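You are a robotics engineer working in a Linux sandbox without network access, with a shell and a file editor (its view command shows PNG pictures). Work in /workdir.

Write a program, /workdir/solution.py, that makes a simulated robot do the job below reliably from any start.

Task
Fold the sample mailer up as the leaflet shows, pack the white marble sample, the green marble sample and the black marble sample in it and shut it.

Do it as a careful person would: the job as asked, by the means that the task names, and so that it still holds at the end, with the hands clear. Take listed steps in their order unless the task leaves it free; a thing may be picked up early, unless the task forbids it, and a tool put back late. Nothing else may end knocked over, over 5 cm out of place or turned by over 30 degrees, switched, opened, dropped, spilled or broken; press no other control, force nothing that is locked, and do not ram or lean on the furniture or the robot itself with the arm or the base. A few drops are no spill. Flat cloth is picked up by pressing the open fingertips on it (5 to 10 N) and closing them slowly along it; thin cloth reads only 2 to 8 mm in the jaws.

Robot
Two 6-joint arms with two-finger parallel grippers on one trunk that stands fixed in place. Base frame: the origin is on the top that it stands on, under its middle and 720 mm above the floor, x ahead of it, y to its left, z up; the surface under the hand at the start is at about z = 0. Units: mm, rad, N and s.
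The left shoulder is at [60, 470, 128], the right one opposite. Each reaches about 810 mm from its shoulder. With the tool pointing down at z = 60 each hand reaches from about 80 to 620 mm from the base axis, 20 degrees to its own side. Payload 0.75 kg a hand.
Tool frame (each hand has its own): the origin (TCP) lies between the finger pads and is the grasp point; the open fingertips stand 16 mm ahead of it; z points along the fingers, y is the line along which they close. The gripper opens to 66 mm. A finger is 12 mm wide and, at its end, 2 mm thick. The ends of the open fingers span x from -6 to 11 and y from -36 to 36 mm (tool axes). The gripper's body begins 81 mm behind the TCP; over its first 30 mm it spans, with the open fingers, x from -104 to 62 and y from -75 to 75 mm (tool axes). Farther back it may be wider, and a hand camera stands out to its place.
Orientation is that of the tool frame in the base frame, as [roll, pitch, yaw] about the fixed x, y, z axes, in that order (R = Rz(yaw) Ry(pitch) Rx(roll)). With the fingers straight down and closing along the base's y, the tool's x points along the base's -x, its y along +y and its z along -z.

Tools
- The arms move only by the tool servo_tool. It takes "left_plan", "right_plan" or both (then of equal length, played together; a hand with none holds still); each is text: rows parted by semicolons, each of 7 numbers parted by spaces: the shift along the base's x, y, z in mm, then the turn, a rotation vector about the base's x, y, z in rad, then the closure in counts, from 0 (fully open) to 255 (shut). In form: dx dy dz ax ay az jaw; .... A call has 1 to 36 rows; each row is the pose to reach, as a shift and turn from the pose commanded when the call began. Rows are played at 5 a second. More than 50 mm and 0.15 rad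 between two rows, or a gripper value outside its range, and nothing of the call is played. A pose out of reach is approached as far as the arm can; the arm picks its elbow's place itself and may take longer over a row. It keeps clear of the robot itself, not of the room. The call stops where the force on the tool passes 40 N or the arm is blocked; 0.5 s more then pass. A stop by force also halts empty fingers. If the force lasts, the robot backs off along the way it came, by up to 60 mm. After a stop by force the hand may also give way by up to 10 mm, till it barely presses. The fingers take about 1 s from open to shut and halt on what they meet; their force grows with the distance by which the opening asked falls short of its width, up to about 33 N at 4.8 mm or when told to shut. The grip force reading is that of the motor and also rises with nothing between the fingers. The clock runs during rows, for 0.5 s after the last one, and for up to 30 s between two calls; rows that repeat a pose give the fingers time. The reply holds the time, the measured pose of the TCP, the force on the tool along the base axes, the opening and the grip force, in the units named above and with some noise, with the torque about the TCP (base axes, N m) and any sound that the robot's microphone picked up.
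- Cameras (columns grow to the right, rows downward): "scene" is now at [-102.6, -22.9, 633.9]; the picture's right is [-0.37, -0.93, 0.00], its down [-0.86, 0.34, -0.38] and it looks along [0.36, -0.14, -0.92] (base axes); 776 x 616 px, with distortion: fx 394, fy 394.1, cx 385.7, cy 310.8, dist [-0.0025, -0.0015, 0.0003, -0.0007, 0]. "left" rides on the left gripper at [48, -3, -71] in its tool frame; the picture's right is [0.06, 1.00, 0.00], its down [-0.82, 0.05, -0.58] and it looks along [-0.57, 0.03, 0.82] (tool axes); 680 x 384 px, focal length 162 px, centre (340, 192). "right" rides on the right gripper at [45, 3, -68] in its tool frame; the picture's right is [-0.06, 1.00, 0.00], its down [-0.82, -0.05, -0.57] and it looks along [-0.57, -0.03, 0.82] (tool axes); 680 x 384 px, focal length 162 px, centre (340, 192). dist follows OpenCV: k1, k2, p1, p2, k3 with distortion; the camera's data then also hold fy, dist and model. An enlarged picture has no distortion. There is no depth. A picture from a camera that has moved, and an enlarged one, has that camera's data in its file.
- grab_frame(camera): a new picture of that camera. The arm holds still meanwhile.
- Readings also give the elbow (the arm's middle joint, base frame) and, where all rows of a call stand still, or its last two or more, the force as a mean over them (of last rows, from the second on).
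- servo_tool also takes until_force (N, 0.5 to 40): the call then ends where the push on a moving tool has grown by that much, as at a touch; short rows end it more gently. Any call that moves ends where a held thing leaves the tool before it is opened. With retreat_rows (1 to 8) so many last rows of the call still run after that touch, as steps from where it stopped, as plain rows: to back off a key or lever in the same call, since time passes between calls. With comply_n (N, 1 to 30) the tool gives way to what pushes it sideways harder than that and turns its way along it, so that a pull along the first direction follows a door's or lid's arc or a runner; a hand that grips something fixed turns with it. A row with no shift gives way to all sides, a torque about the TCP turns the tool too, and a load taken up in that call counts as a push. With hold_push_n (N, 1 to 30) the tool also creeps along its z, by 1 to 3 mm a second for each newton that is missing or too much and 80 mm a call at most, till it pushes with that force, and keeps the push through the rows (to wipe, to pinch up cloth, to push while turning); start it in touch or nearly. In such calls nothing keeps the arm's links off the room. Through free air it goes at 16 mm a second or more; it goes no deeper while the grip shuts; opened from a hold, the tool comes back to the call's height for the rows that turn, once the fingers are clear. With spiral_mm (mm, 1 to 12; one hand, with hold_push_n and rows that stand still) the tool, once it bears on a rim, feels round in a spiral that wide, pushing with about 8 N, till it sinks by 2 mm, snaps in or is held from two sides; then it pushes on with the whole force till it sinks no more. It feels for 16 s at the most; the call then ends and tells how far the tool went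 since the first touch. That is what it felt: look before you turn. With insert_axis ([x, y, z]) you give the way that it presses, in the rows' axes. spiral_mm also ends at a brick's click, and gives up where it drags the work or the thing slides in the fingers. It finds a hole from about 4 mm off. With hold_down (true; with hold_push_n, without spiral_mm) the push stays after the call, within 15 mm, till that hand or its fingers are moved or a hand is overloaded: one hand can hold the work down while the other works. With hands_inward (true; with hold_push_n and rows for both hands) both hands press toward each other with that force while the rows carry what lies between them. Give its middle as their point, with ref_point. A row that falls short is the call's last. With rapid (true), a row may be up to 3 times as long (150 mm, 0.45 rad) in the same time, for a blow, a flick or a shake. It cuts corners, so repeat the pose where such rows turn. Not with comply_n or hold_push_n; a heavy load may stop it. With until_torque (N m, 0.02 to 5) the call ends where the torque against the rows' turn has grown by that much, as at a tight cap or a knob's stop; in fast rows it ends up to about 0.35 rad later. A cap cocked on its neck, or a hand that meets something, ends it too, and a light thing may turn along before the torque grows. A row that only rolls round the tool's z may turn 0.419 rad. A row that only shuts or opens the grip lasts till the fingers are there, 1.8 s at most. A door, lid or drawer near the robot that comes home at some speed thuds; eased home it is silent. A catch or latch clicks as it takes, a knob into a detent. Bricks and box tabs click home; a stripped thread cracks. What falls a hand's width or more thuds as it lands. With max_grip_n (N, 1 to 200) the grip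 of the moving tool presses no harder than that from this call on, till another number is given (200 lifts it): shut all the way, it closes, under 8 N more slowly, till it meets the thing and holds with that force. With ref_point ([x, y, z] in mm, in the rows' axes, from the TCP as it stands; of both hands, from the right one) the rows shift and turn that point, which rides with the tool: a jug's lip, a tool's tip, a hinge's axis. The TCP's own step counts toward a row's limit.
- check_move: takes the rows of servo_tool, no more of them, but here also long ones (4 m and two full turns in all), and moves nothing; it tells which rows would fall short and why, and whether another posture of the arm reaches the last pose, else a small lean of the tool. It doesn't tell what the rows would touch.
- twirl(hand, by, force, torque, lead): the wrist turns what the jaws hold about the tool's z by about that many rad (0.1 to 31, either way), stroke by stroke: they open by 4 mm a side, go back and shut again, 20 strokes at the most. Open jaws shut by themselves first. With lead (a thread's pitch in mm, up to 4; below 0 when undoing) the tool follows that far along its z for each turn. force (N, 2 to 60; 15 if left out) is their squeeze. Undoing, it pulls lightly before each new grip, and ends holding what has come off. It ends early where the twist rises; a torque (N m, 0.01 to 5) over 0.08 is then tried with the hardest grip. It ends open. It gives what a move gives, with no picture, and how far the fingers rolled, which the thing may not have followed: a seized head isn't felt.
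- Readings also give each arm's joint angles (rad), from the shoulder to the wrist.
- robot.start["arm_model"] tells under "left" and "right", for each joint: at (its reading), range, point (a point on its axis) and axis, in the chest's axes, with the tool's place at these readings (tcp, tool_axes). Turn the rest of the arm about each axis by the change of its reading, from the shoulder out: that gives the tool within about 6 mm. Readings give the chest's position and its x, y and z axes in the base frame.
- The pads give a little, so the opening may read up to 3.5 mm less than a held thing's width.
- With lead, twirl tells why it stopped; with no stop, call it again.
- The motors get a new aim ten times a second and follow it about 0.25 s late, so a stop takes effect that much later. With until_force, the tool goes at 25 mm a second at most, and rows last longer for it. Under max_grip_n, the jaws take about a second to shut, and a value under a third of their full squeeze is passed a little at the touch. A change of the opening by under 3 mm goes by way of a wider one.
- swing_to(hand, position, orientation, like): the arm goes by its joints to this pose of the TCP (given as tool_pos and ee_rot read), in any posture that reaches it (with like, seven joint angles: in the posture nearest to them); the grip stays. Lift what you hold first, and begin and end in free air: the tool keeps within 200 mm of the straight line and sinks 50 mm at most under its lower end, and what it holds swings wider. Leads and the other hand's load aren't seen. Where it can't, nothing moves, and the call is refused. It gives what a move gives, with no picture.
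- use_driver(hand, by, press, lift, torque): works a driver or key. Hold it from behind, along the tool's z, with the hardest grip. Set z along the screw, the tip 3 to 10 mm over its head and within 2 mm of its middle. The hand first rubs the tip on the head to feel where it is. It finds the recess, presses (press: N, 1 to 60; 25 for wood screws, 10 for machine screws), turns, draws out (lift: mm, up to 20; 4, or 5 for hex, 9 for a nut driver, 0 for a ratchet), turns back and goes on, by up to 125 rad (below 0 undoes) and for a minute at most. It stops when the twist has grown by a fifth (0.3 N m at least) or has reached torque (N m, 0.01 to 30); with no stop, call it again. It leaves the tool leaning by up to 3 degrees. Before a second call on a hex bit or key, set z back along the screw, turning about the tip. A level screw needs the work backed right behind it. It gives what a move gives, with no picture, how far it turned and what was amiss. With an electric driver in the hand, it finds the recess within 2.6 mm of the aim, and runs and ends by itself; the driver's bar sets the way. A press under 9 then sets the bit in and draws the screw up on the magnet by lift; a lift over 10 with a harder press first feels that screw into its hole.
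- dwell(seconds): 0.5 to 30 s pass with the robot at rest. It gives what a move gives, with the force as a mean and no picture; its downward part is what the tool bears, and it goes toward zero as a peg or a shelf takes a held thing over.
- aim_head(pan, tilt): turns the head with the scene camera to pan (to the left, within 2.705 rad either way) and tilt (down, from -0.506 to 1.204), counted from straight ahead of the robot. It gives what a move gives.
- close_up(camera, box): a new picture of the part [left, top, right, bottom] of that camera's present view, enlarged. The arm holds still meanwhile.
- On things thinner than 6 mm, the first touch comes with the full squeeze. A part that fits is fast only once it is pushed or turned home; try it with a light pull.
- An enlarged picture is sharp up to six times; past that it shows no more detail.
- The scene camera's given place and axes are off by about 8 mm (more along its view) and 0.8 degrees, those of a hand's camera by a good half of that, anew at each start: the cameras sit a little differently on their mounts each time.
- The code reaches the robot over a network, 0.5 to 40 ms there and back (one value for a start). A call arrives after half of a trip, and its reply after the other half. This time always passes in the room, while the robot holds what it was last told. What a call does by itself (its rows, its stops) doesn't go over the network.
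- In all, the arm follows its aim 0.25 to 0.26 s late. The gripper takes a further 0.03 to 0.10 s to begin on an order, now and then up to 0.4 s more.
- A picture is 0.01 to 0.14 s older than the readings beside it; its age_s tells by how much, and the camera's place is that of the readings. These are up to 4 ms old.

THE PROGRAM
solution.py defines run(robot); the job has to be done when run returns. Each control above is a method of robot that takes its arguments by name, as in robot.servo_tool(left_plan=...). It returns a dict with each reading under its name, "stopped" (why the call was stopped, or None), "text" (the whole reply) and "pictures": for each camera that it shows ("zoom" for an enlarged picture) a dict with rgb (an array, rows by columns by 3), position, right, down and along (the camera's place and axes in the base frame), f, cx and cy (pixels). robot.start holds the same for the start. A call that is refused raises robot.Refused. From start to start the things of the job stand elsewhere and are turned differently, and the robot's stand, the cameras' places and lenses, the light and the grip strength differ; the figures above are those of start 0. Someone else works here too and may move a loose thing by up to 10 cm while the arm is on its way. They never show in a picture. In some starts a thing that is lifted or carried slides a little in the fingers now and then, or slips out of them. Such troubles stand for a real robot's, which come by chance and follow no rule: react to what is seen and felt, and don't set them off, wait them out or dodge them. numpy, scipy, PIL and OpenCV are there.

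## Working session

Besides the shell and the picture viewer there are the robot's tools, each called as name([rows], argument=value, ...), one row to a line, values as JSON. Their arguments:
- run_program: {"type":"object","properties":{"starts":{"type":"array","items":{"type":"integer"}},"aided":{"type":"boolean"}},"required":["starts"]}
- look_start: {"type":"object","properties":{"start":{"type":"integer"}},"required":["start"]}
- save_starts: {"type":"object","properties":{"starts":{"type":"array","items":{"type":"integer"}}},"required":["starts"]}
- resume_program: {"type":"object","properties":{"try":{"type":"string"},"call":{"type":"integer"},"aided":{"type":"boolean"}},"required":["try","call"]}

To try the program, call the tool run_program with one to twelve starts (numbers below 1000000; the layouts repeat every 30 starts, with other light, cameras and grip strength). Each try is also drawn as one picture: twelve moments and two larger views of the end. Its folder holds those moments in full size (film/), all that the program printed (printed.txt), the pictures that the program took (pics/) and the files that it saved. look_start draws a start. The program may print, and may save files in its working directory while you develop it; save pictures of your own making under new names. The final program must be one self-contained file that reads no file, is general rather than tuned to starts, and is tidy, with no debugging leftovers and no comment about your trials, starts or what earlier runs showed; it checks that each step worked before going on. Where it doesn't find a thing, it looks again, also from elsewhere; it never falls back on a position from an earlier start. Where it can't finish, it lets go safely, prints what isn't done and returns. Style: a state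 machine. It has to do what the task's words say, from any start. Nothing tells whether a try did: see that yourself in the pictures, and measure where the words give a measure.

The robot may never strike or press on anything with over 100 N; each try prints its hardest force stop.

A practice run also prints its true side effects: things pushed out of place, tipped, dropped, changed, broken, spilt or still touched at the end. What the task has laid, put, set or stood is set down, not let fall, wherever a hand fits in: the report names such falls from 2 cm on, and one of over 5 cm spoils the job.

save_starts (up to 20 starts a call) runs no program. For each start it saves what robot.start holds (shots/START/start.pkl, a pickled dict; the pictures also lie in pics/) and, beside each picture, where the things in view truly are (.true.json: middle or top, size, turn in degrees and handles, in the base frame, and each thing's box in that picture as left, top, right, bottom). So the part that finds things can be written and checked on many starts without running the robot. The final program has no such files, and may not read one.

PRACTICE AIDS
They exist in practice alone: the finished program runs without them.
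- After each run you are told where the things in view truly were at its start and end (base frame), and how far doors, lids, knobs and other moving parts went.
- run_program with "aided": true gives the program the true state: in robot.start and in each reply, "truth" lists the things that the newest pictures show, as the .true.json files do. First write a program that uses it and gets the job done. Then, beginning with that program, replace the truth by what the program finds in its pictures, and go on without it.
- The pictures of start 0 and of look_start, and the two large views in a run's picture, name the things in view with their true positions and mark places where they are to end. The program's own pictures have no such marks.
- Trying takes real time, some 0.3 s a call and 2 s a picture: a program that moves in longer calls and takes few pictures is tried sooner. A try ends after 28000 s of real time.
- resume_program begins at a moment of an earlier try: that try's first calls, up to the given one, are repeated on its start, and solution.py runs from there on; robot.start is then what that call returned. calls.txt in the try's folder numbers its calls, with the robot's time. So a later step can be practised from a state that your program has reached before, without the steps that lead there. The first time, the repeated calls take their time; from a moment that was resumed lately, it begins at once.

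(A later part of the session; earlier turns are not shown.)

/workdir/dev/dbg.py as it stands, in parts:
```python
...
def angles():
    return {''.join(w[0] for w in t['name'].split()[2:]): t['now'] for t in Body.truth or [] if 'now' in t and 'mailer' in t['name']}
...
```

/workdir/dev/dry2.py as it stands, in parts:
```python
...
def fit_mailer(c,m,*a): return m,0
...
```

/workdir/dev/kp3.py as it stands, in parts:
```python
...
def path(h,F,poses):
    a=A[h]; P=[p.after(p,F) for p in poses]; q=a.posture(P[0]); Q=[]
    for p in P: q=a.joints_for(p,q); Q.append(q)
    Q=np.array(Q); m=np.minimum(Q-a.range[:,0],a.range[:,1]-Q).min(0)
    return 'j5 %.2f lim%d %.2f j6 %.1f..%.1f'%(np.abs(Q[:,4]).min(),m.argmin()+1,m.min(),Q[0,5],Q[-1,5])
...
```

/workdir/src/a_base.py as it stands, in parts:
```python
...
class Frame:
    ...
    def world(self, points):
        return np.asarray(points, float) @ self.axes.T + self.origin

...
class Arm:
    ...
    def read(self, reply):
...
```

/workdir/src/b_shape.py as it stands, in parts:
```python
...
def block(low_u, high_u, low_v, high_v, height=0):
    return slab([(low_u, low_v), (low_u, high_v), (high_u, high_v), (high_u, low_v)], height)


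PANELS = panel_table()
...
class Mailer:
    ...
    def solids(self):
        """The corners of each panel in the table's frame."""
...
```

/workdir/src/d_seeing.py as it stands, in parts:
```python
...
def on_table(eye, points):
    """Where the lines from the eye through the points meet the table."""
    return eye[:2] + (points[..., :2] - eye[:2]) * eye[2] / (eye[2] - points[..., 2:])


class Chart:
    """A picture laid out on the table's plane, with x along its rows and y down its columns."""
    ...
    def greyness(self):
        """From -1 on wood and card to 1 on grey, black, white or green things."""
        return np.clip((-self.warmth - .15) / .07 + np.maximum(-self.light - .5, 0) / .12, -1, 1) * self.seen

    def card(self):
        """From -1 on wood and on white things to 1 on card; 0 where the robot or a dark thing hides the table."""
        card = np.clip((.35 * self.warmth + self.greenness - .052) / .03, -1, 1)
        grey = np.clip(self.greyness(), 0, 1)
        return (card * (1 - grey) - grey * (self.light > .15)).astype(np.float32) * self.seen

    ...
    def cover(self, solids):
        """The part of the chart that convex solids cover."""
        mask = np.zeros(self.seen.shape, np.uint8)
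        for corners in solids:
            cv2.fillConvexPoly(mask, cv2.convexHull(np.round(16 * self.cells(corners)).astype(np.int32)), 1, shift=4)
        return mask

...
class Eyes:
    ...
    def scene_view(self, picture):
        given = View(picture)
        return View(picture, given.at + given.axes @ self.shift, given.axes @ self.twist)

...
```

View /workdir/view/a.png

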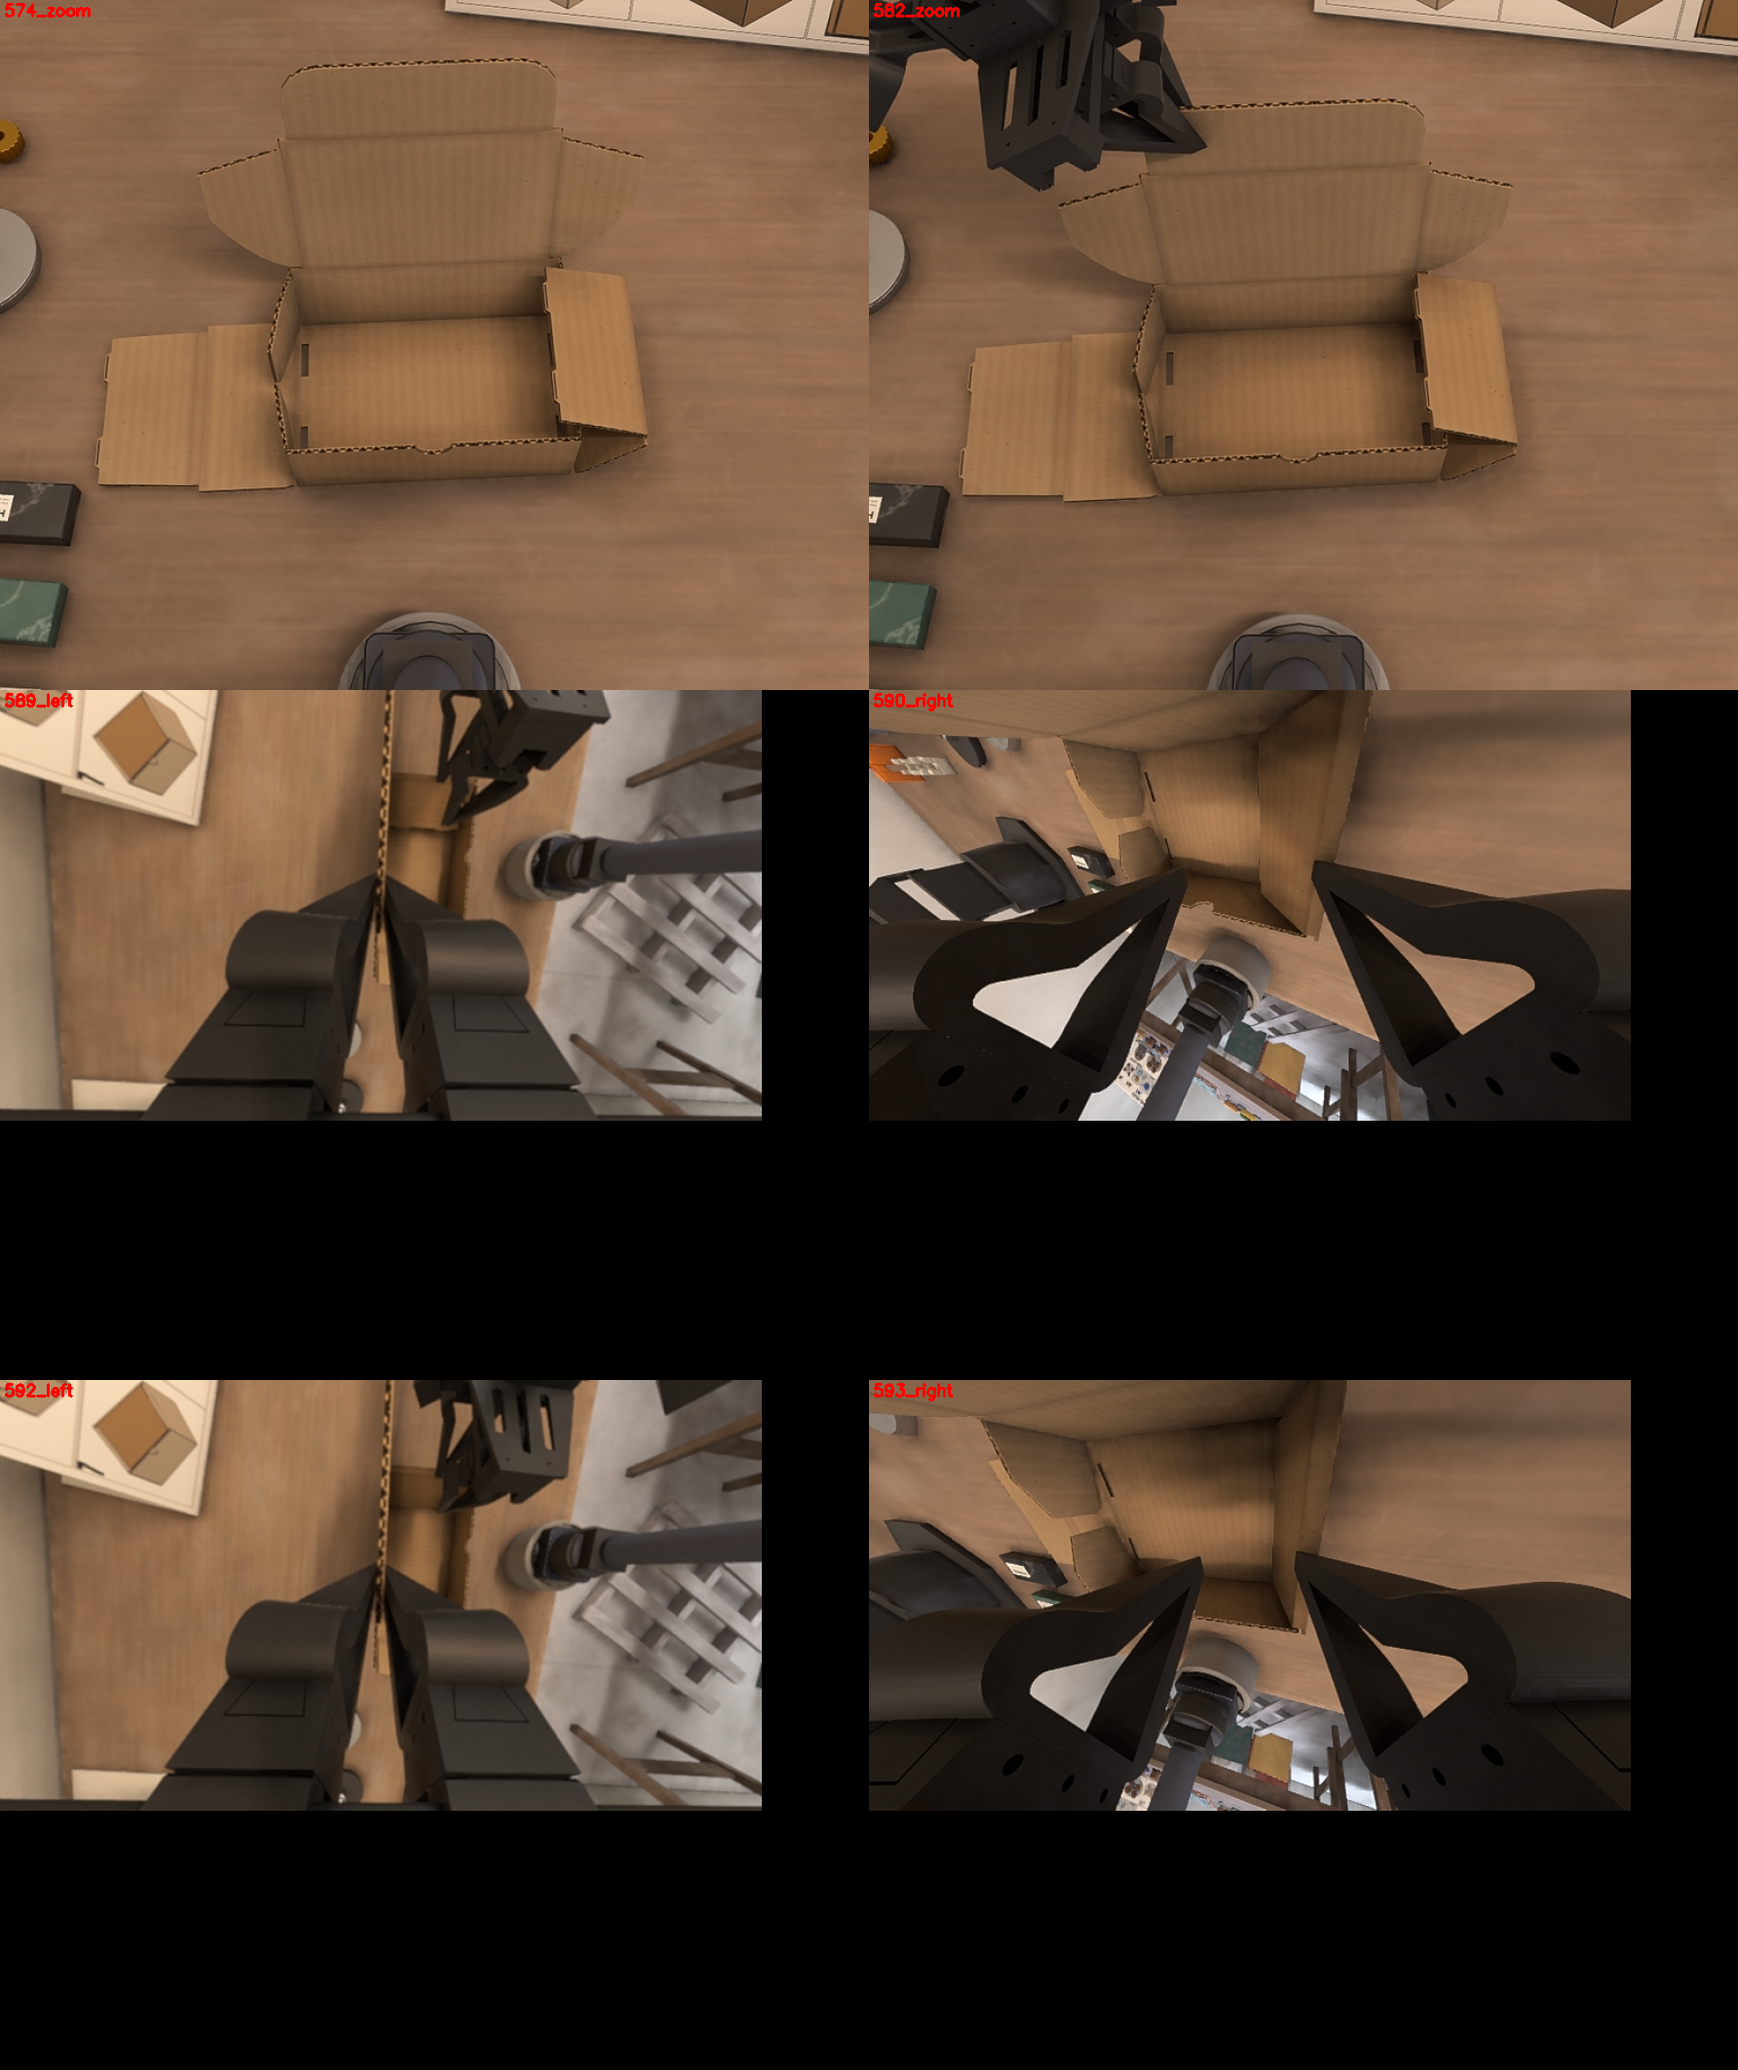

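```bash
cd /workdir; dev/T 058_start66 441 475 150 | cut -d' ' -f1,3- ; ls runs/058_start66/pics | grep png | awk -F_ '$1>=440 && $1<=520' | tr '\n' ' '; dev/L 058_start66 250 440 150 | grep -v samples | grep "wait\|look\|STATE"
```

```text
#441 look:1239<ears:1506 close_up
#442 ears:1512 | r [-5.5 -213 99.5] e[1.5 -0.4 0.9] F[0 -0 2] g0.1
#443 ears:1512 | r [-13 -190 85] e[0.6 -0.5 -1.3] F[-1 -3 1] g0.1
#444 ears:1512 | r [-13 -190 85] e[-0.1 -0.1 0.1] F[0 -0 -2] g0.1
#445 hold_down:1256<ears:1513 | r [-13 -25 15] e[3.1 0 0] F[-0 1 2] g0.1
#446 hold_down:1256<ears:1513 | r [-13 -25 15] e[3.5 -1.8 -1.5] F[-0 -0 1] g0.1
#447 hold_down:1256<ears:1513 | r [-13 -25 15] e[-1 0.1 1.1] F[2 3 -0] g0.1
#448 hold_down:1256<ears:1513 | r [-13 -25 15] e[-0.7 -0.2 -0.2] F[-0 -0 1] g0.1
#449 hold_down:1257<ears:1513 | r [-13 -25 6] e[-2.6 3.3 1.3] F[0 0 1] g0.1
#450 hold_down:1258<ears:1513 | r [-13 -25 3.5] e[-2.6 2.3 1.6] F[-0 0 2] g0.1
#451 hold_down:1258<ears:1513 | r [-13 -25 1] e[-2.1 2.7 2] F[0 1 1] g0.1
#452 hold_down:1258<ears:1513 | r [-13 -25 -1.5] e[-1.8 3.4 3.6] F[-1 -1 5] g0.1
#453 hold_down:1259<ears:1513 | r [-13 -25 2.1] e[-3.6 -2.4 -0.5] F[1 6 12] g0.1
#454 ears:1518 | l [-101.1 153.8 70] e[-0.7 -0.6 -2.1] F[1 1 -1] g0.1
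#455 ears:1518 | l [-101.1 153.8 18] e[-1.8 -3.7 -0.3] F[-1 -1 1] g0.1
#456 ears:1518 | l [-101.1 153.8 18] e[0.6 1.5 -1.8] F[1 -3 -2] g0.1
#457 ears:1518 | l [-101.1 153.8 18] e[1.1 1.1 0.1] F[1 1 -2] g0.1
#458 ears:1518 | l [-101.1 153.8 18] e[0.6 0.1 1.1] F[-0 2 1] g0.1
#459 ears:1519 | l [-101.1 118.8 18] e[0.4 3.2 -0.7] F[-1 3 1] g0.1
#460 ears:1520 | l [-26.7 57.6 18] e[-2.8 2.5 -1.1] F[0 2 1] g0.1
#462 ears:1521 grab_frame
#463 ears:1521 grab_frame
#464 ears:1522 | l [-22.1 156.3 48] e[0.8 2.6 -2.7] F[1 -2 -3] g0.1
#465 ears:1518 | l [95.1 157.9 18] e[2.2 3 -2] F[-0 -0 1] g0.1
#466 ears:1518 | l [95.1 157.9 18] e[-0.6 0.1 -0.7] F[3 -2 -1] g0.1
#467 ears:1519 | l [95.1 122.9 18] e[-0.3 0.2 0.1] F[-2 1 0] g0.1
#468 ears:1520 | l [31 64.7 18] e[-1.4 -0.1 1.1] F[-3 3 1] g0.1
#470 ears:1521 grab_frame
#471 ears:1521 grab_frame
#472 ears:1522 | l [22.1 156.3 48] e[-1.6 -0.8 0] F[1 -2 -2] g0.1
#473 ears:1525 | r [-13 -215 82.1] e[-2.1 2.7 4.7] F[1 3 -0] g0.1
#474 ears:1527 | l [21.5 368.1 189.3] e[-0.7 0.6 0.7] F[-0 -1 -2] g0.1 | r [52.3 -392.5 215.3] e[-3.2 0.1 1.7] F[-2 -0 -2] g0.1
#475 ears:1527 | l [21.4 400.7 200] e[-1.2 0.5 0.3] F[0 -1 -2] g0.1 | r [62.3 -419.8 230] e[-2.7 0.9 1.9] F[-1 1 -2] g0.1
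444_left.png 445_right.png 451_zoom.png 452_zoom.png 470_zoom.png 486_zoom.png 487_zoom.png 509_left.png 510_right.png 518_left.png 519_right.png #251 t368 STATE front_wall cpu 24
#252 t368 look (213.9 10.8 34.5) bare 55 f=13
#277 t413 STATE front_wall cpu 25
#278 t413 look (213.7 12.6 34.5) bare 34 f=34
#294 t442 wait front_wall:1430 rfe=-31 fw=148 lfe=-31
#298 t453 STATE front_wall cpu 26
#299 t453 look (219.6 13.6 35.4) bare 2 f=87
#299 t453 STATE back_wall cpu 27
#300 t453 look (219.7 13.9 35.3) bare 0 b=-0 t=2
#335 t505 STATE back_wall cpu 28
#336 t505 look (215.4 6.4 34.9) bare 2 b=-0 t=9
#374 t563 wait lift_back_wall:1468<back_wall:1445 fw=85 bw=105
#381 t577 STATE back_wall cpu 30
#382 t577 look (216.9 6.1 35.3) bare 0 b=50 t=-1
#400 t606 wait bend_back_wall:1487<back_wall:1447 bw=144 fw=85
#405 t619 STATE back_wall cpu 31
#406 t619 look (214.9 4.2 35.6) bare 2 b=82 t=0
#406 t619 STATE turn_mailer cpu 32
#407 t619 look (215 4.2 35.5) bare 0 b=82 lfe=-11 lbe=-4 rfe=-13 rbe=-4
#423 t641 STATE turn_mailer cpu 34
#424 t641 look (211.6 -0.8 5) bare 0 b=76 lfe=-11 lbe=-4 rfe=-12 rbe=-3
#439 t661 STATE turn_mailer cpu 35
#440 t661 look (212.9 -1 0.7) bare 2 b=75 lfe=-11 lbe=-3 rfe=-12 rbe=-3
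#440 t661 STATE ears cpu 36
```

```bash
cd /workdir; cut -c1-200 runs/058_start62/log.txt | sed 's/  */ /g' | head -40; ls runs/058_start62/pics | grep png | head -30 | tr '\n' ' '
```

```text
#0 t0 STATE survey cpu 0
#5 t4 look (69.2 -254.1 -6.1) bare 222 
#5 t4 true (72.0 -255.0 -6.0) 
#6 t4 samples green 0.94 (231.6 56.4 136.3) black 0.89 (123.4 27.3 39.9) white 0.89 (469.0 3.5 56.3) black 0.76 (75.7 385.9 0.9) white 0.63 (471.0 -94.3 78.8)
#6 t4 true (472.0 5.0 -123.0) (234.0 56.0 136.0) (126.0 25.0 -139.0)
#6 t4 STATE clear_table cpu 3
#7 t4 samples green 0.94 (231.6 56.5 136.2) black 0.89 (123.6 26.9 39.6) white 0.88 (469.2 3.4 55.8) black 0.76 (73.9 385.4 0.4) white 0.62 (471.0 -94.4 79.4)
#7 t4 true (472.0 5.0 -123.0) (234.0 56.0 136.0) (126.0 25.0 -139.0)
#9 t11 samples black 0.94 (110.0 16.1 41.1) green 0.73 (273.6 67.5 139.4) black 0.70 (200.7 -28.6 58.8) black 0.60 (339.4 86.7 122.6)
#9 t11 true (472.0 5.0 -123.0) (289.0 74.0 139.0) (126.0 25.0 -139.0)
#11 t13 samples green 0.82 (278.2 68.4 141.2) black 0.65 (245.2 -8.5 61.3) black 0.61 (344.8 97.2 165.6)
#11 t13 true (472.0 5.0 -123.0) (289.0 74.0 139.0) (126.0 25.0 -139.0)
#28 t37 STATE clear_table cpu 6
#29 t37 samples green 0.95 (58.7 277.5 85.7) black 0.89 (123.6 26.9 39.6) white 0.88 (469.2 3.4 56.7) black 0.74 (75.5 386.2 0.2) white 0.62 (470.8 -94.1 78.1)
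#29 t37 true (472.0 5.0 -123.0) (59.0 277.0 86.0) (126.0 25.0 -139.0)
#31 t42 samples black 0.71 (109.4 123.6 66.0) black 0.69 (208.0 -7.6 142.4) black 0.64 (69.5 4.8 42.7)
#31 t42 true (472.0 5.0 -123.0) (59.0 277.0 86.0) (126.0 25.0 -139.0)
#31 t42 FAILED look_closely:1286<pick:1292<park:1346<clear_table:1377 the black sample is not where it was seen
#36 t50 STATE clear_table cpu 8
#37 t50 samples green 0.95 (58.7 277.6 85.7) white 0.89 (469.3 3.2 56.4) black 0.88 (123.7 27.3 40.8) black 0.73 (74.7 385.6 1.4) white 0.62 (470.9 -94.1 78.6)
#37 t50 true (472.0 5.0 -123.0) (59.0 277.0 86.0) (126.0 25.0 -139.0)
#39 t55 samples black 0.75 (99.1 124.1 116.5) black 0.70 (207.6 -4.6 143.0) black 0.62 (70.1 5.3 42.4)
#39 t55 true (472.0 5.0 -123.0) (59.0 277.0 86.0) (126.0 25.0 -139.0)
#39 t55 FAILED look_closely:1286<pick:1292<park:1346<clear_table:1377 the black sample is not where it was seen
#44 t62 STATE clear_table cpu 10
#45 t62 samples green 0.95 (58.6 277.6 85.8) black 0.88 (123.5 27.3 40.4) white 0.88 (469.2 3.4 56.6) black 0.72 (74.6 385.6 0.5) white 0.63 (470.8 -94.3 78.5)
#45 t62 true (472.0 5.0 -123.0) (59.0 277.0 86.0) (126.0 25.0 -139.0)
#47 t68 samples black 0.75 (99.1 124.0 116.5) black 0.70 (206.9 -5.6 142.7) black 0.64 (70.3 4.6 42.8)
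#47 t68 true (472.0 5.0 -123.0) (59.0 277.0 86.0) (126.0 25.0 -139.0)
#47 t68 FAILED look_closely:1286<pick:1292<park:1346<clear_table:1377 the black sample is not where it was seen
#52 t75 STATE clear_table cpu 13
#53 t75 samples green 0.94 (58.7 277.5 85.7) black 0.89 (123.7 26.8 39.3) white 0.88 (469.0 3.6 57.0) black 0.73 (74.6 385.5 1.2) white 0.62 (470.8 -94.1 78.1)
#53 t75 true (472.0 5.0 -123.0) (59.0 277.0 86.0) (126.0 25.0 -139.0)
#55 t81 samples black 0.71 (208.9 -11.5 141.9) black 0.71 (110.0 120.7 65.6) black 0.66 (69.5 4.1 43.0)
#55 t81 true (472.0 5.0 -123.0) (59.0 277.0 86.0) (126.0 25.0 -139.0)
#55 t81 FAILED look_closely:1286<pick:1292<park:1346<clear_table:1377 the black sample is not where it was seen
#60 t88 STATE clear_table cpu 15
#61 t88 samples green 0.95 (58.7 277.5 85.7) black 0.89 (123.6 26.9 39.6) white 0.89 (469.4 3.5 56.6) black 0.73 (74.0 386.2 0.8) white 0.62 (471.0 -94.3 79.1)
#61 t88 true (472.0 5.0 -123.0) (59.0 277.0 86.0) (126.0 25.0 -139.0)
#63 t93 samples black 0.70 (108.6 121.6 65.8) black 0.67 (207.3 -10.7 142.4) black 0.64 (69.2 4.3 43.0)
000_left.png 000_right.png 000_scene.png 004_scene.png 005_zoom.png 006_zoom.png 007_zoom.png 010_left.png 012_left.png 034_zoom.png 037_left.png 044_zoom.png 047_left.png 054_zoom.png 057_left.png 064_zoom.png 067_left.png 074_zoom.png 077_left.png 084_zoom.png 087_left.png 094_zoom.png 097_left.png 104_zoom.png 106_left.png 113_zoom.png 116_left.png 122_zoom.png 125_left.png 131_zoom.png 
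```

```bash
cd /workdir; cat dev/t_fit.py | head -40; ls runs/058_start60/pics | grep zoom.png | tr '\n' ' '; cat runs/058_start60/pics/452_zoom.json | head -c 700
```

```text
import pickle,json,glob,time,sys
for f in ('a_base','b_shape','c_cameras','d_seeing'): exec(open(f'/workdir/src/{f}.py').read())
np.set_printoptions(precision=1,suppress=True)
def _rich(o):
    if isinstance(o, tuple) and len(o) == 3 and isinstance(o[0], str) and o[0] == '@':
        x = object.__new__(globals()[o[1]]); x.__dict__.update(_rich(o[2])); return x
    if isinstance(o, dict): return {k: _rich(v) for k, v in o.items()}
    if isinstance(o, list): return [_rich(v) for v in o]
    return o
ABBR={'fw':'front','bw':'back','l':'lid','tf':'tuck'}
for h in HANDS: ABBR.update({h[0]+k:h+' '+v for k,v in dict(fe='front ear',be='back ear',lw='wing',ow='outer',wt='top',iw='inner').items()})
INV={v:k for k,v in ABBR.items()}
def two(**k): return {h+n:v for n,v in k.items() for h in 'lr'}
TRAY=dict(fw=89,bw=90,**two(fe=90,be=90,ow=90,wt=85,iw=95))
R={'fw':(0,110),'bw':(0,110),'l':(-20,100),'tf':(0,110)}; R.update(two(fe=(-20,110),be=(-20,110),lw=(0,120),ow=(0,100)))
CASES=[('033',289,dict(fw=85),'fw'),('036',336,dict(fw=85,bw=80),'fw bw l tf'),('036',360,dict(fw=85,bw=80),'fw bw lfe rfe lbe rbe l tf'),
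 ('037',387,dict(fw=85,bw=75,lfe=80),'fw bw lfe rfe lbe rbe l'),('037',452,dict(fw=85,bw=75,**two(fe=80,be=80)),'fw bw lfe rfe lbe rbe l tf'),
 ('043',475,dict(fw=85,bw=75,row=44,**two(fe=80,be=80)),'fw bw row l tf'),('043',523,{**TRAY,'low':0,'lwt':0,'liw':0},'low l tf'),('043',571,TRAY,'l tf'),('047',645,TRAY,'l tf'),
 ('048',694,{**TRAY,'tf':47,'llw':90,'rlw':90},'l tf llw rlw'),('049',735,{**TRAY,'l':90,'tf':90,'llw':90,'rlw':90},'l'),('047',0,{**TRAY,'l':90,'tf':90,'llw':90,'rlw':90},'l tf'),('048',0,{**TRAY,'l':90,'tf':90,'llw':90,'rlw':90},'l tf')]
rng=np.random.default_rng(1); ims=[]
wood=Chart(View(pickle.load(open('/workdir/shots/29/start.pkl','rb'))['pictures']['scene']),(-200,-620),(600,420),4).wood
for run,n,ang,free in CASES:
    f=glob.glob(f'/workdir/runs/{run}_*/z{n:03d}.pkl') or sorted(glob.glob(f'/workdir/runs/{run}_*/z*.pkl'))[-1:]
    v,box,T,_=pickle.load(open(f[0],'rb')); v=_rich(v); box=_rich(box)
    M=[t for t in T if t['name']=='sample mailer']; F=Frame(M[0]['centre'][0]-11.3,M[0]['centre'][1]+6.4,M[0]['yaw']+90.5) if M else box
    ta={''.join(w[0] for w in t['name'].split()[2:]): t['now'] for t in T if 'now' in t and 'mailer' in t['name']}
    m=Mailer(F.moved(rng.normal(0,[5,5,2]))); m.angles.update({ABBR[k]:x for k,x in ang.items()})
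    t0=time.time(); c=Chart(v,F.origin[:2]-(200,290),F.origin[:2]+(330,290),1.,wood); m,bad=fit_mailer(c,m,{ABBR[k]:R[k] for k in free.split()},5)
    print(run,n,bool(M),F.local(m.frame.origin)[:2],'%.1f'%(m.frame.yaw-F.yaw),round(bad),' '.join('%s=%.0f/%s'%(k,m.angles[ABBR[k]],'%.0f'%ta[k] if k in ta else '?') for k in free.split()),'%.1fs'%(time.time()-t0))
    e=((c.card()+1)*127).astype(np.uint8); im=np.hstack([c.rgb[...,::-1].astype(np.uint8)*c.seen[...,None],cv2.cvtColor(e,cv2.COLOR_GRAY2BGR)])
    cs=cv2.findContours(c.cover(m.solids()),cv2.RETR_LIST,cv2.CHAIN_APPROX_NONE)[0]; cv2.drawContours(im,cs,-1,(0,0,255),1,offset=(e.shape[1],0))
    cv2.imwrite(f'/tmp/f{len(ims):02d}.png',im); ims.append(im)
005_zoom.png 006_zoom.png 007_zoom.png 038_zoom.png 066_zoom.png 098_zoom.png 099_zoom.png 117_zoom.png 139_zoom.png 155_zoom.png 156_zoom.png 157_zoom.png 201_zoom.png 236_zoom.png 262_zoom.png 288_zoom.png 305_zoom.png 306_zoom.png 357_zoom.png 379_zoom.png 380_zoom.png 400_zoom.png 415_zoom.png 416_zoom.png 452_zoom.png 488_zoom.png 489_zoom.png 507_zoom.png 514_zoom.png 516_zoom.png 574_zoom.png 582_zoom.png 614_zoom.png 622_zoom.png 629_zoom.png 659_zoom.png 667_zoom.png 695_zoom.png 701_zoom.png 720_zoom.png {"position": [-92.1, -0.0, 638.8], "right": [-0.0003, -1.0, 0.0], "down": [-0.8908, 0.0003, -0.4544], "along": [0.4544, -0.0001, -0.8908], "f": 980.1, "cx": 400.0, "cy": 349.1, "age_s": 0.039}
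```

```bash
cd /workdir/dev; cat > rl.py <<'E'
# replay helpers: load(run) gives marks and pictures by call number
import pickle,json,glob,time,sys,re
for f in ('a_base','b_shape','c_cameras','d_seeing','e_room','f_moves','g_job'): exec(open(f'/workdir/src/{f}.py').read())
np.set_printoptions(precision=1,suppress=True)
def _rich(o):
    if isinstance(o, tuple) and len(o) == 3 and isinstance(o[0], str) and o[0] == '@':
        x = object.__new__(globals()[o[1]]); x.__dict__.update(_rich(o[2])); return x
    if isinstance(o, dict): return {k: _rich(v) for k, v in o.items()}
    if isinstance(o, list): return [_rich(v) for v in o]
    if isinstance(o, tuple): return tuple(_rich(v) for v in o)
    return o
def folder(run): return glob.glob('/workdir/runs/%s*'%run)[0]
def pic(path):
    d=json.load(open(path[:-3]+'json')); d['rgb']=cv2.imread(path)[...,::-1].copy(); return d
def zooms(run):
    calls=[int(l.split()[0]) for l in open(folder(run)+'/calls.txt') if 'close_up' in l]
    files=sorted(glob.glob(folder(run)+'/pics/*_zoom.png'),key=lambda p:int(p.split('/')[-1].split('_')[0]))
    return dict(zip(calls[-len(files):],files)) if len(files)<=len(calls) else None
def mark(run,n):
    ns=sorted(int(re.findall(r'mark_(\d+)',p)[0]) for p in glob.glob(folder(run)+'/mark_*.pkl'))
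    name,job=pickle.load(open(folder(run)+'/mark_%d.pkl'%max(k for k in ns if k<n),'rb')); return name,_rich(job)
def chart_at(run,n):
    name,job=mark(run,n); v=job.eyes.scene_view(pic(zooms(run)[n])); m=job.mailer
    flat=on_table(v.at,np.vstack([m.frame.world(block(-150,290,-235,235)),*m.solids()]))
    return Chart(v,flat.min(0)-10,flat.max(0)+10,1.25,job.eyes.wood),job
def show(c,m=None):
    e=((c.card()+1)*127).astype(np.uint8); im=np.hstack([c.rgb[...,::-1].astype(np.uint8)*c.seen[...,None],cv2.cvtColor(e,cv2.COLOR_GRAY2BGR)])
    if m: cv2.drawContours(im,cv2.findContours(c.cover(m.solids()),cv2.RETR_LIST,cv2.CHAIN_APPROX_NONE)[0],-1,(0,0,255),1,offset=(e.shape[1],0))
    return im
E
cat > t1.py <<'E'
exec(open('rl.py').read())
ims=[]
for run,n,ang in (('058_start60',336,80),('058_start60',464,79),('058_start60',530,86),('058_start67',397,86)):
    c,job=chart_at(run,n); m=job.mailer; m.angles['back']=ang
    m,b=fit_mailer(c,m,{},8); print(b, c.wood)
    ims.append(cv2.resize(show(c,m),(900,420)))
cv2.imwrite('/workdir/view/a.png',np.vstack([np.hstack(ims[:2]),np.hstack(ims[2:])]))
E
python3 t1.py
```

```text
1595.3125 [ 0.6 -0.   5. ]
364.0625 [ 0.6 -0.   5. ]
809.375 [ 0.6 -0.   4.9]
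1.5625 [ 0.3 -0.   4.8]
```

View /workdir/view/a.png

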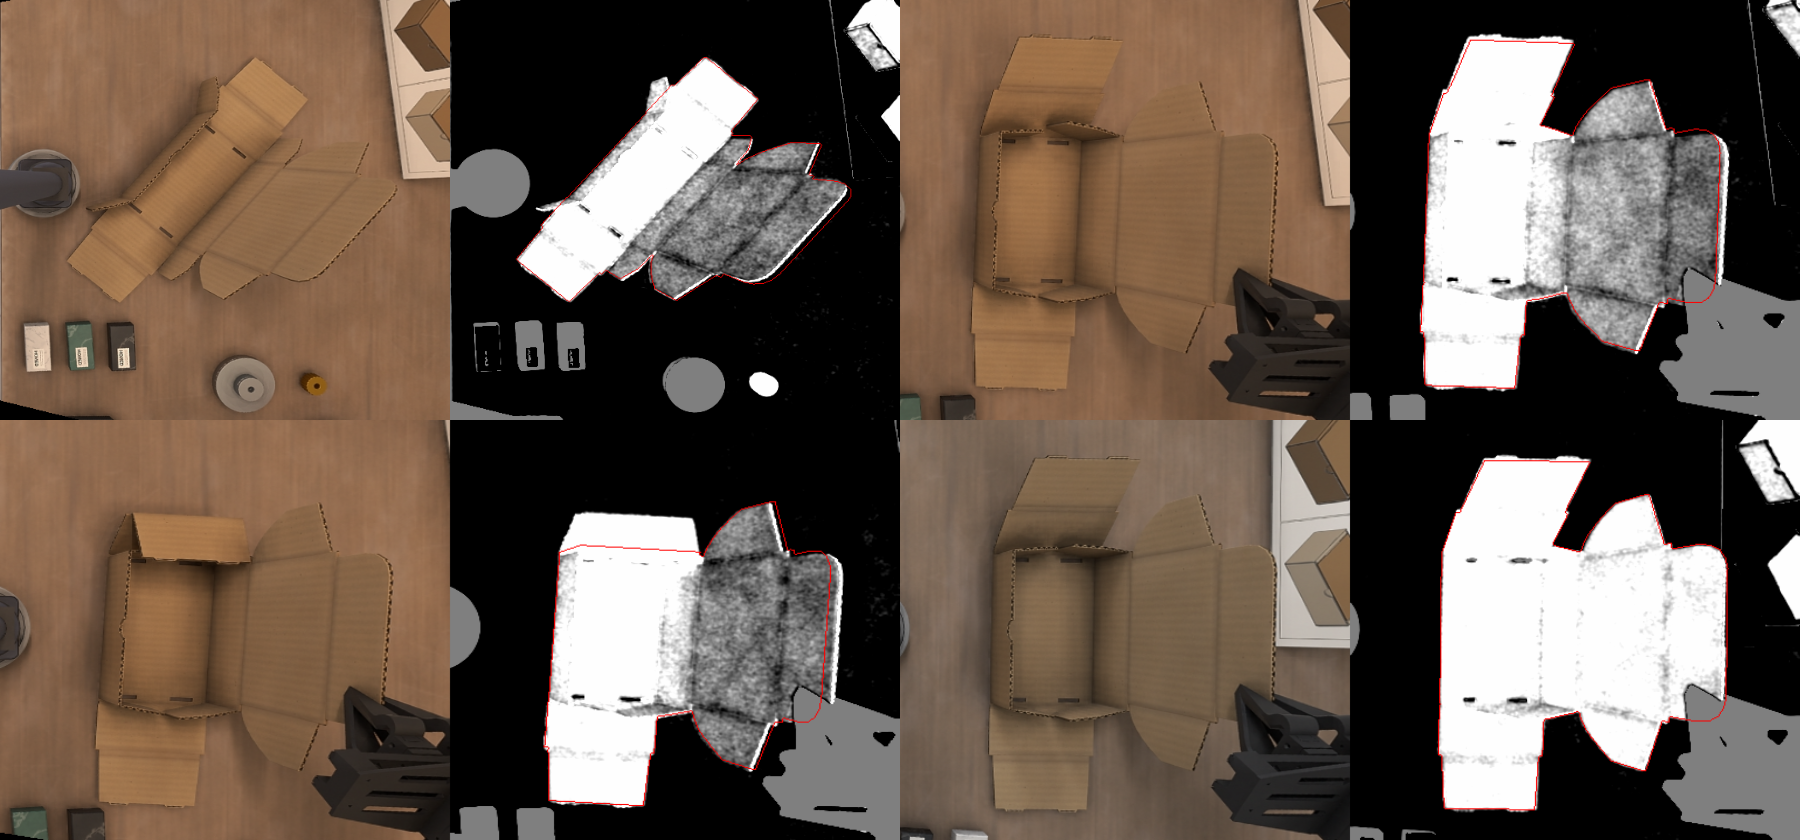

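```bash
cd /workdir/dev; cat > t2.py <<'E'
exec(open('rl.py').read())
import os
D=[]
for d in sorted(glob.glob('/workdir/runs/05[168]_*')):
    run=os.path.basename(d)
    try: Z=zooms(run)
    except Exception as e: continue
    ns=sorted(int(re.findall(r'mark_(\d+)',p)[0]) for p in glob.glob(d+'/mark_*.pkl'))
    done=set()
    for n in ns:
        name,job=pickle.load(open(d+'/mark_%d.pkl'%n,'rb'))
        if name not in('turn_mailer','ears','pack','tuck_flap') or name in done or not Z or n+1 not in Z: continue
        done.add(name)
        try: c,job=chart_at(run,n+1)
        except Exception as e: print(run,n,e); continue
        m=job.mailer
        if m.angles['back']>95: m.angles['back']=80; m.angles['tuck']=0
        m,b=fit_mailer(c,m,{},4)
        S=dict(zip(PANELS,m.solids())); allm=c.cover(m.solids())
        er=lambda k,n: cv2.erode(k,np.ones((n,n)))>0
        ok=c.seen&(c.greyness()<-.9)
        lid=er(c.cover([S['lid'],S['tuck']]),15)&ok; base=er(c.cover([S['base']]),15)&ok
        near=(cv2.dilate(allm,np.ones((61,61)))>0)&~(cv2.dilate(allm,np.ones((13,13)))>0)&ok
        X=np.dstack([c.warmth,c.greenness,c.light])
        D.append((run,name,c.wood,X[lid][::7],X[base][::3],X[near][::7]))
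pickle.dump(D,open('/tmp/D.pkl','wb'))
for run,name,w,l,b,t in D:
    if name in('turn_mailer','pack'): print(run,name[:4],'wood %.2f %.3f'%tuple(w[:2]),*['| %s w%.2f g%.3f±%.3f l%.2f'%(k,*np.median(x,0)[:2],x[:,1].std(),np.median(x[:,2])) for k,x in (('lid',l),('base',b),('tab',t)) if len(x)])
E
python3 t2.py
```

```text
051_start47 turn wood 0.50 0.019 | lid w0.07 g0.048±0.005 l0.07 | base w0.15 g0.053±0.007 l0.14 | tab w0.00 g-0.002±0.007 l-0.03
056_start60 turn wood 0.57 -0.004 | lid w0.04 g0.035±0.004 l0.05 | base w0.16 g0.051±0.006 l0.15 | tab w0.01 g0.001±0.005 l0.01
056_start61 turn wood 0.50 0.004 | lid w0.05 g0.046±0.004 l0.11 | base w0.15 g0.047±0.006 l0.15 | tab w0.01 g0.000±0.004 l0.06
056_start64 turn wood 0.33 -0.017 | lid w0.10 g0.039±0.004 l0.13 | base w0.16 g0.047±0.005 l0.19 | tab w0.00 g-0.000±0.004 l0.04
056_start64 pack wood 0.33 -0.017 | lid w0.12 g0.042±0.004 l0.03 | base w0.16 g0.042±0.006 l0.03 | tab w0.01 g-0.000±0.004 l0.04
056_start65 turn wood 0.45 -0.005 | lid w0.06 g0.040±0.005 l0.09 | base w0.16 g0.049±0.006 l0.10 | tab w0.00 g-0.000±0.005 l-0.00
056_start65 pack wood 0.45 -0.005 | lid w0.07 g0.035±0.004 l0.03 | base w0.16 g0.043±0.008 l-0.03 | tab w0.00 g-0.000±0.005 l-0.01
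056_start69 turn wood 0.48 -0.012 | lid w0.08 g0.040±0.004 l0.07 | base w0.16 g0.046±0.005 l0.13 | tab w0.00 g-0.000±0.004 l0.01
056_start69 pack wood 0.48 -0.012 | lid w0.09 g0.039±0.004 l-0.04 | base w0.16 g0.043±0.007 l-0.00 | tab w0.01 g-0.000±0.005 l-0.00
056_start70 turn wood 0.47 0.011 | lid w0.12 g0.043±0.005 l0.02 | base w0.16 g0.049±0.007 l0.08 | tab w0.00 g-0.001±0.007 l-0.02
056_start71 turn wood 0.37 -0.019 | lid w0.05 g0.036±0.004 l0.07 | base w0.16 g0.046±0.005 l0.12 | tab w-0.00 g-0.000±0.005 l-0.02
056_start71 pack wood 0.37 -0.019 | lid w0.07 g0.036±0.004 l-0.01 | base w0.15 g0.042±0.005 l-0.03 | tab w0.01 g-0.000±0.012 l-0.03
058_start60 turn wood 0.58 -0.004 | lid w0.04 g0.035±0.005 l0.04 | base w0.16 g0.050±0.008 l0.10 | tab w0.01 g0.001±0.006 l0.01
058_start66 turn wood 0.47 -0.007 | lid w0.07 g0.057±0.005 l0.18 | base w0.16 g0.051±0.007 l0.11 | tab w0.00 g0.001±0.012 l0.02
058_start67 turn wood 0.32 -0.005 | lid w0.10 g0.045±0.005 l0.22 | base w0.17 g0.045±0.005 l0.13 | tab w0.00 g0.000±0.009 l0.00
058_start67 pack wood 0.32 -0.005 | lid w0.13 g0.041±0.004 l0.04 | base w0.17 g0.043±0.005 l-0.03 | tab w0.01 g0.000±0.007 l0.02
058_start70 turn wood 0.47 0.011 | lid w0.12 g0.044±0.005 l0.03 | base w0.15 g0.048±0.007 l0.07 | tab w0.00 g-0.001±0.007 l-0.02
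058_start70 pack wood 0.47 0.011 | lid w0.14 g0.034±0.005 l-0.08 | base w0.16 g0.039±0.010 l-0.04 | tab w0.00 g-0.001±0.007 l-0.02
```

```bash
cd /workdir/dev; cat > t3.py <<'E'
import pickle,numpy as np,cv2
D=pickle.load(open('/tmp/D.pkl','rb'))
im=np.full((700,1000,3),255,np.uint8)
px=lambda w,g:(((w+.15)*2000).astype(int).clip(0,999),((.09-g)*5500).astype(int).clip(0,699))
for k,col in ((5,(0,0,0)),(4,(255,0,0)),(3,(0,0,255))):
    for d in D:
        x=d[k][::3]; a,b=px(x[:,0],x[:,1]); im[b,a]=col
w=np.linspace(-.15,.35,900)
for c,t,col in ((.35,.052,(0,160,0)),(.15,.028,(200,0,200))):
    a,b=px(w,t-c*w); im[b,a]=col
cv2.imwrite('/workdir/view/a.png',im)
for c in (0,.05,.1,.15,.2,.25,.35):
    lo=[np.percentile(c*d[3][:,0]+d[3][:,1],3) for d in D if len(d[3])>50]; lb=[np.percentile(c*d[4][:,0]+d[4][:,1],3) for d in D if len(d[4])>50]; hi=[np.percentile(c*d[5][:,0]+d[5][:,1],93) for d in D]
    print(c,'lid min %.3f base min %.3f table max %.3f median %.3f'%(min(lo),min(lb),np.percentile(hi,90),np.median(hi)))
E
python3 t3.py
```

```text
0 lid min 0.024 base min 0.014 table max 0.011 median 0.007
0.05 lid min 0.027 base min 0.015 table max 0.012 median 0.008
0.1 lid min 0.028 base min 0.016 table max 0.013 median 0.009
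0.15 lid min 0.030 base min 0.016 table max 0.014 median 0.009
0.2 lid min 0.032 base min 0.018 table max 0.014 median 0.010
0.25 lid min 0.033 base min 0.018 table max 0.015 median 0.011
0.35 lid min 0.035 base min 0.019 table max 0.018 median 0.013
```

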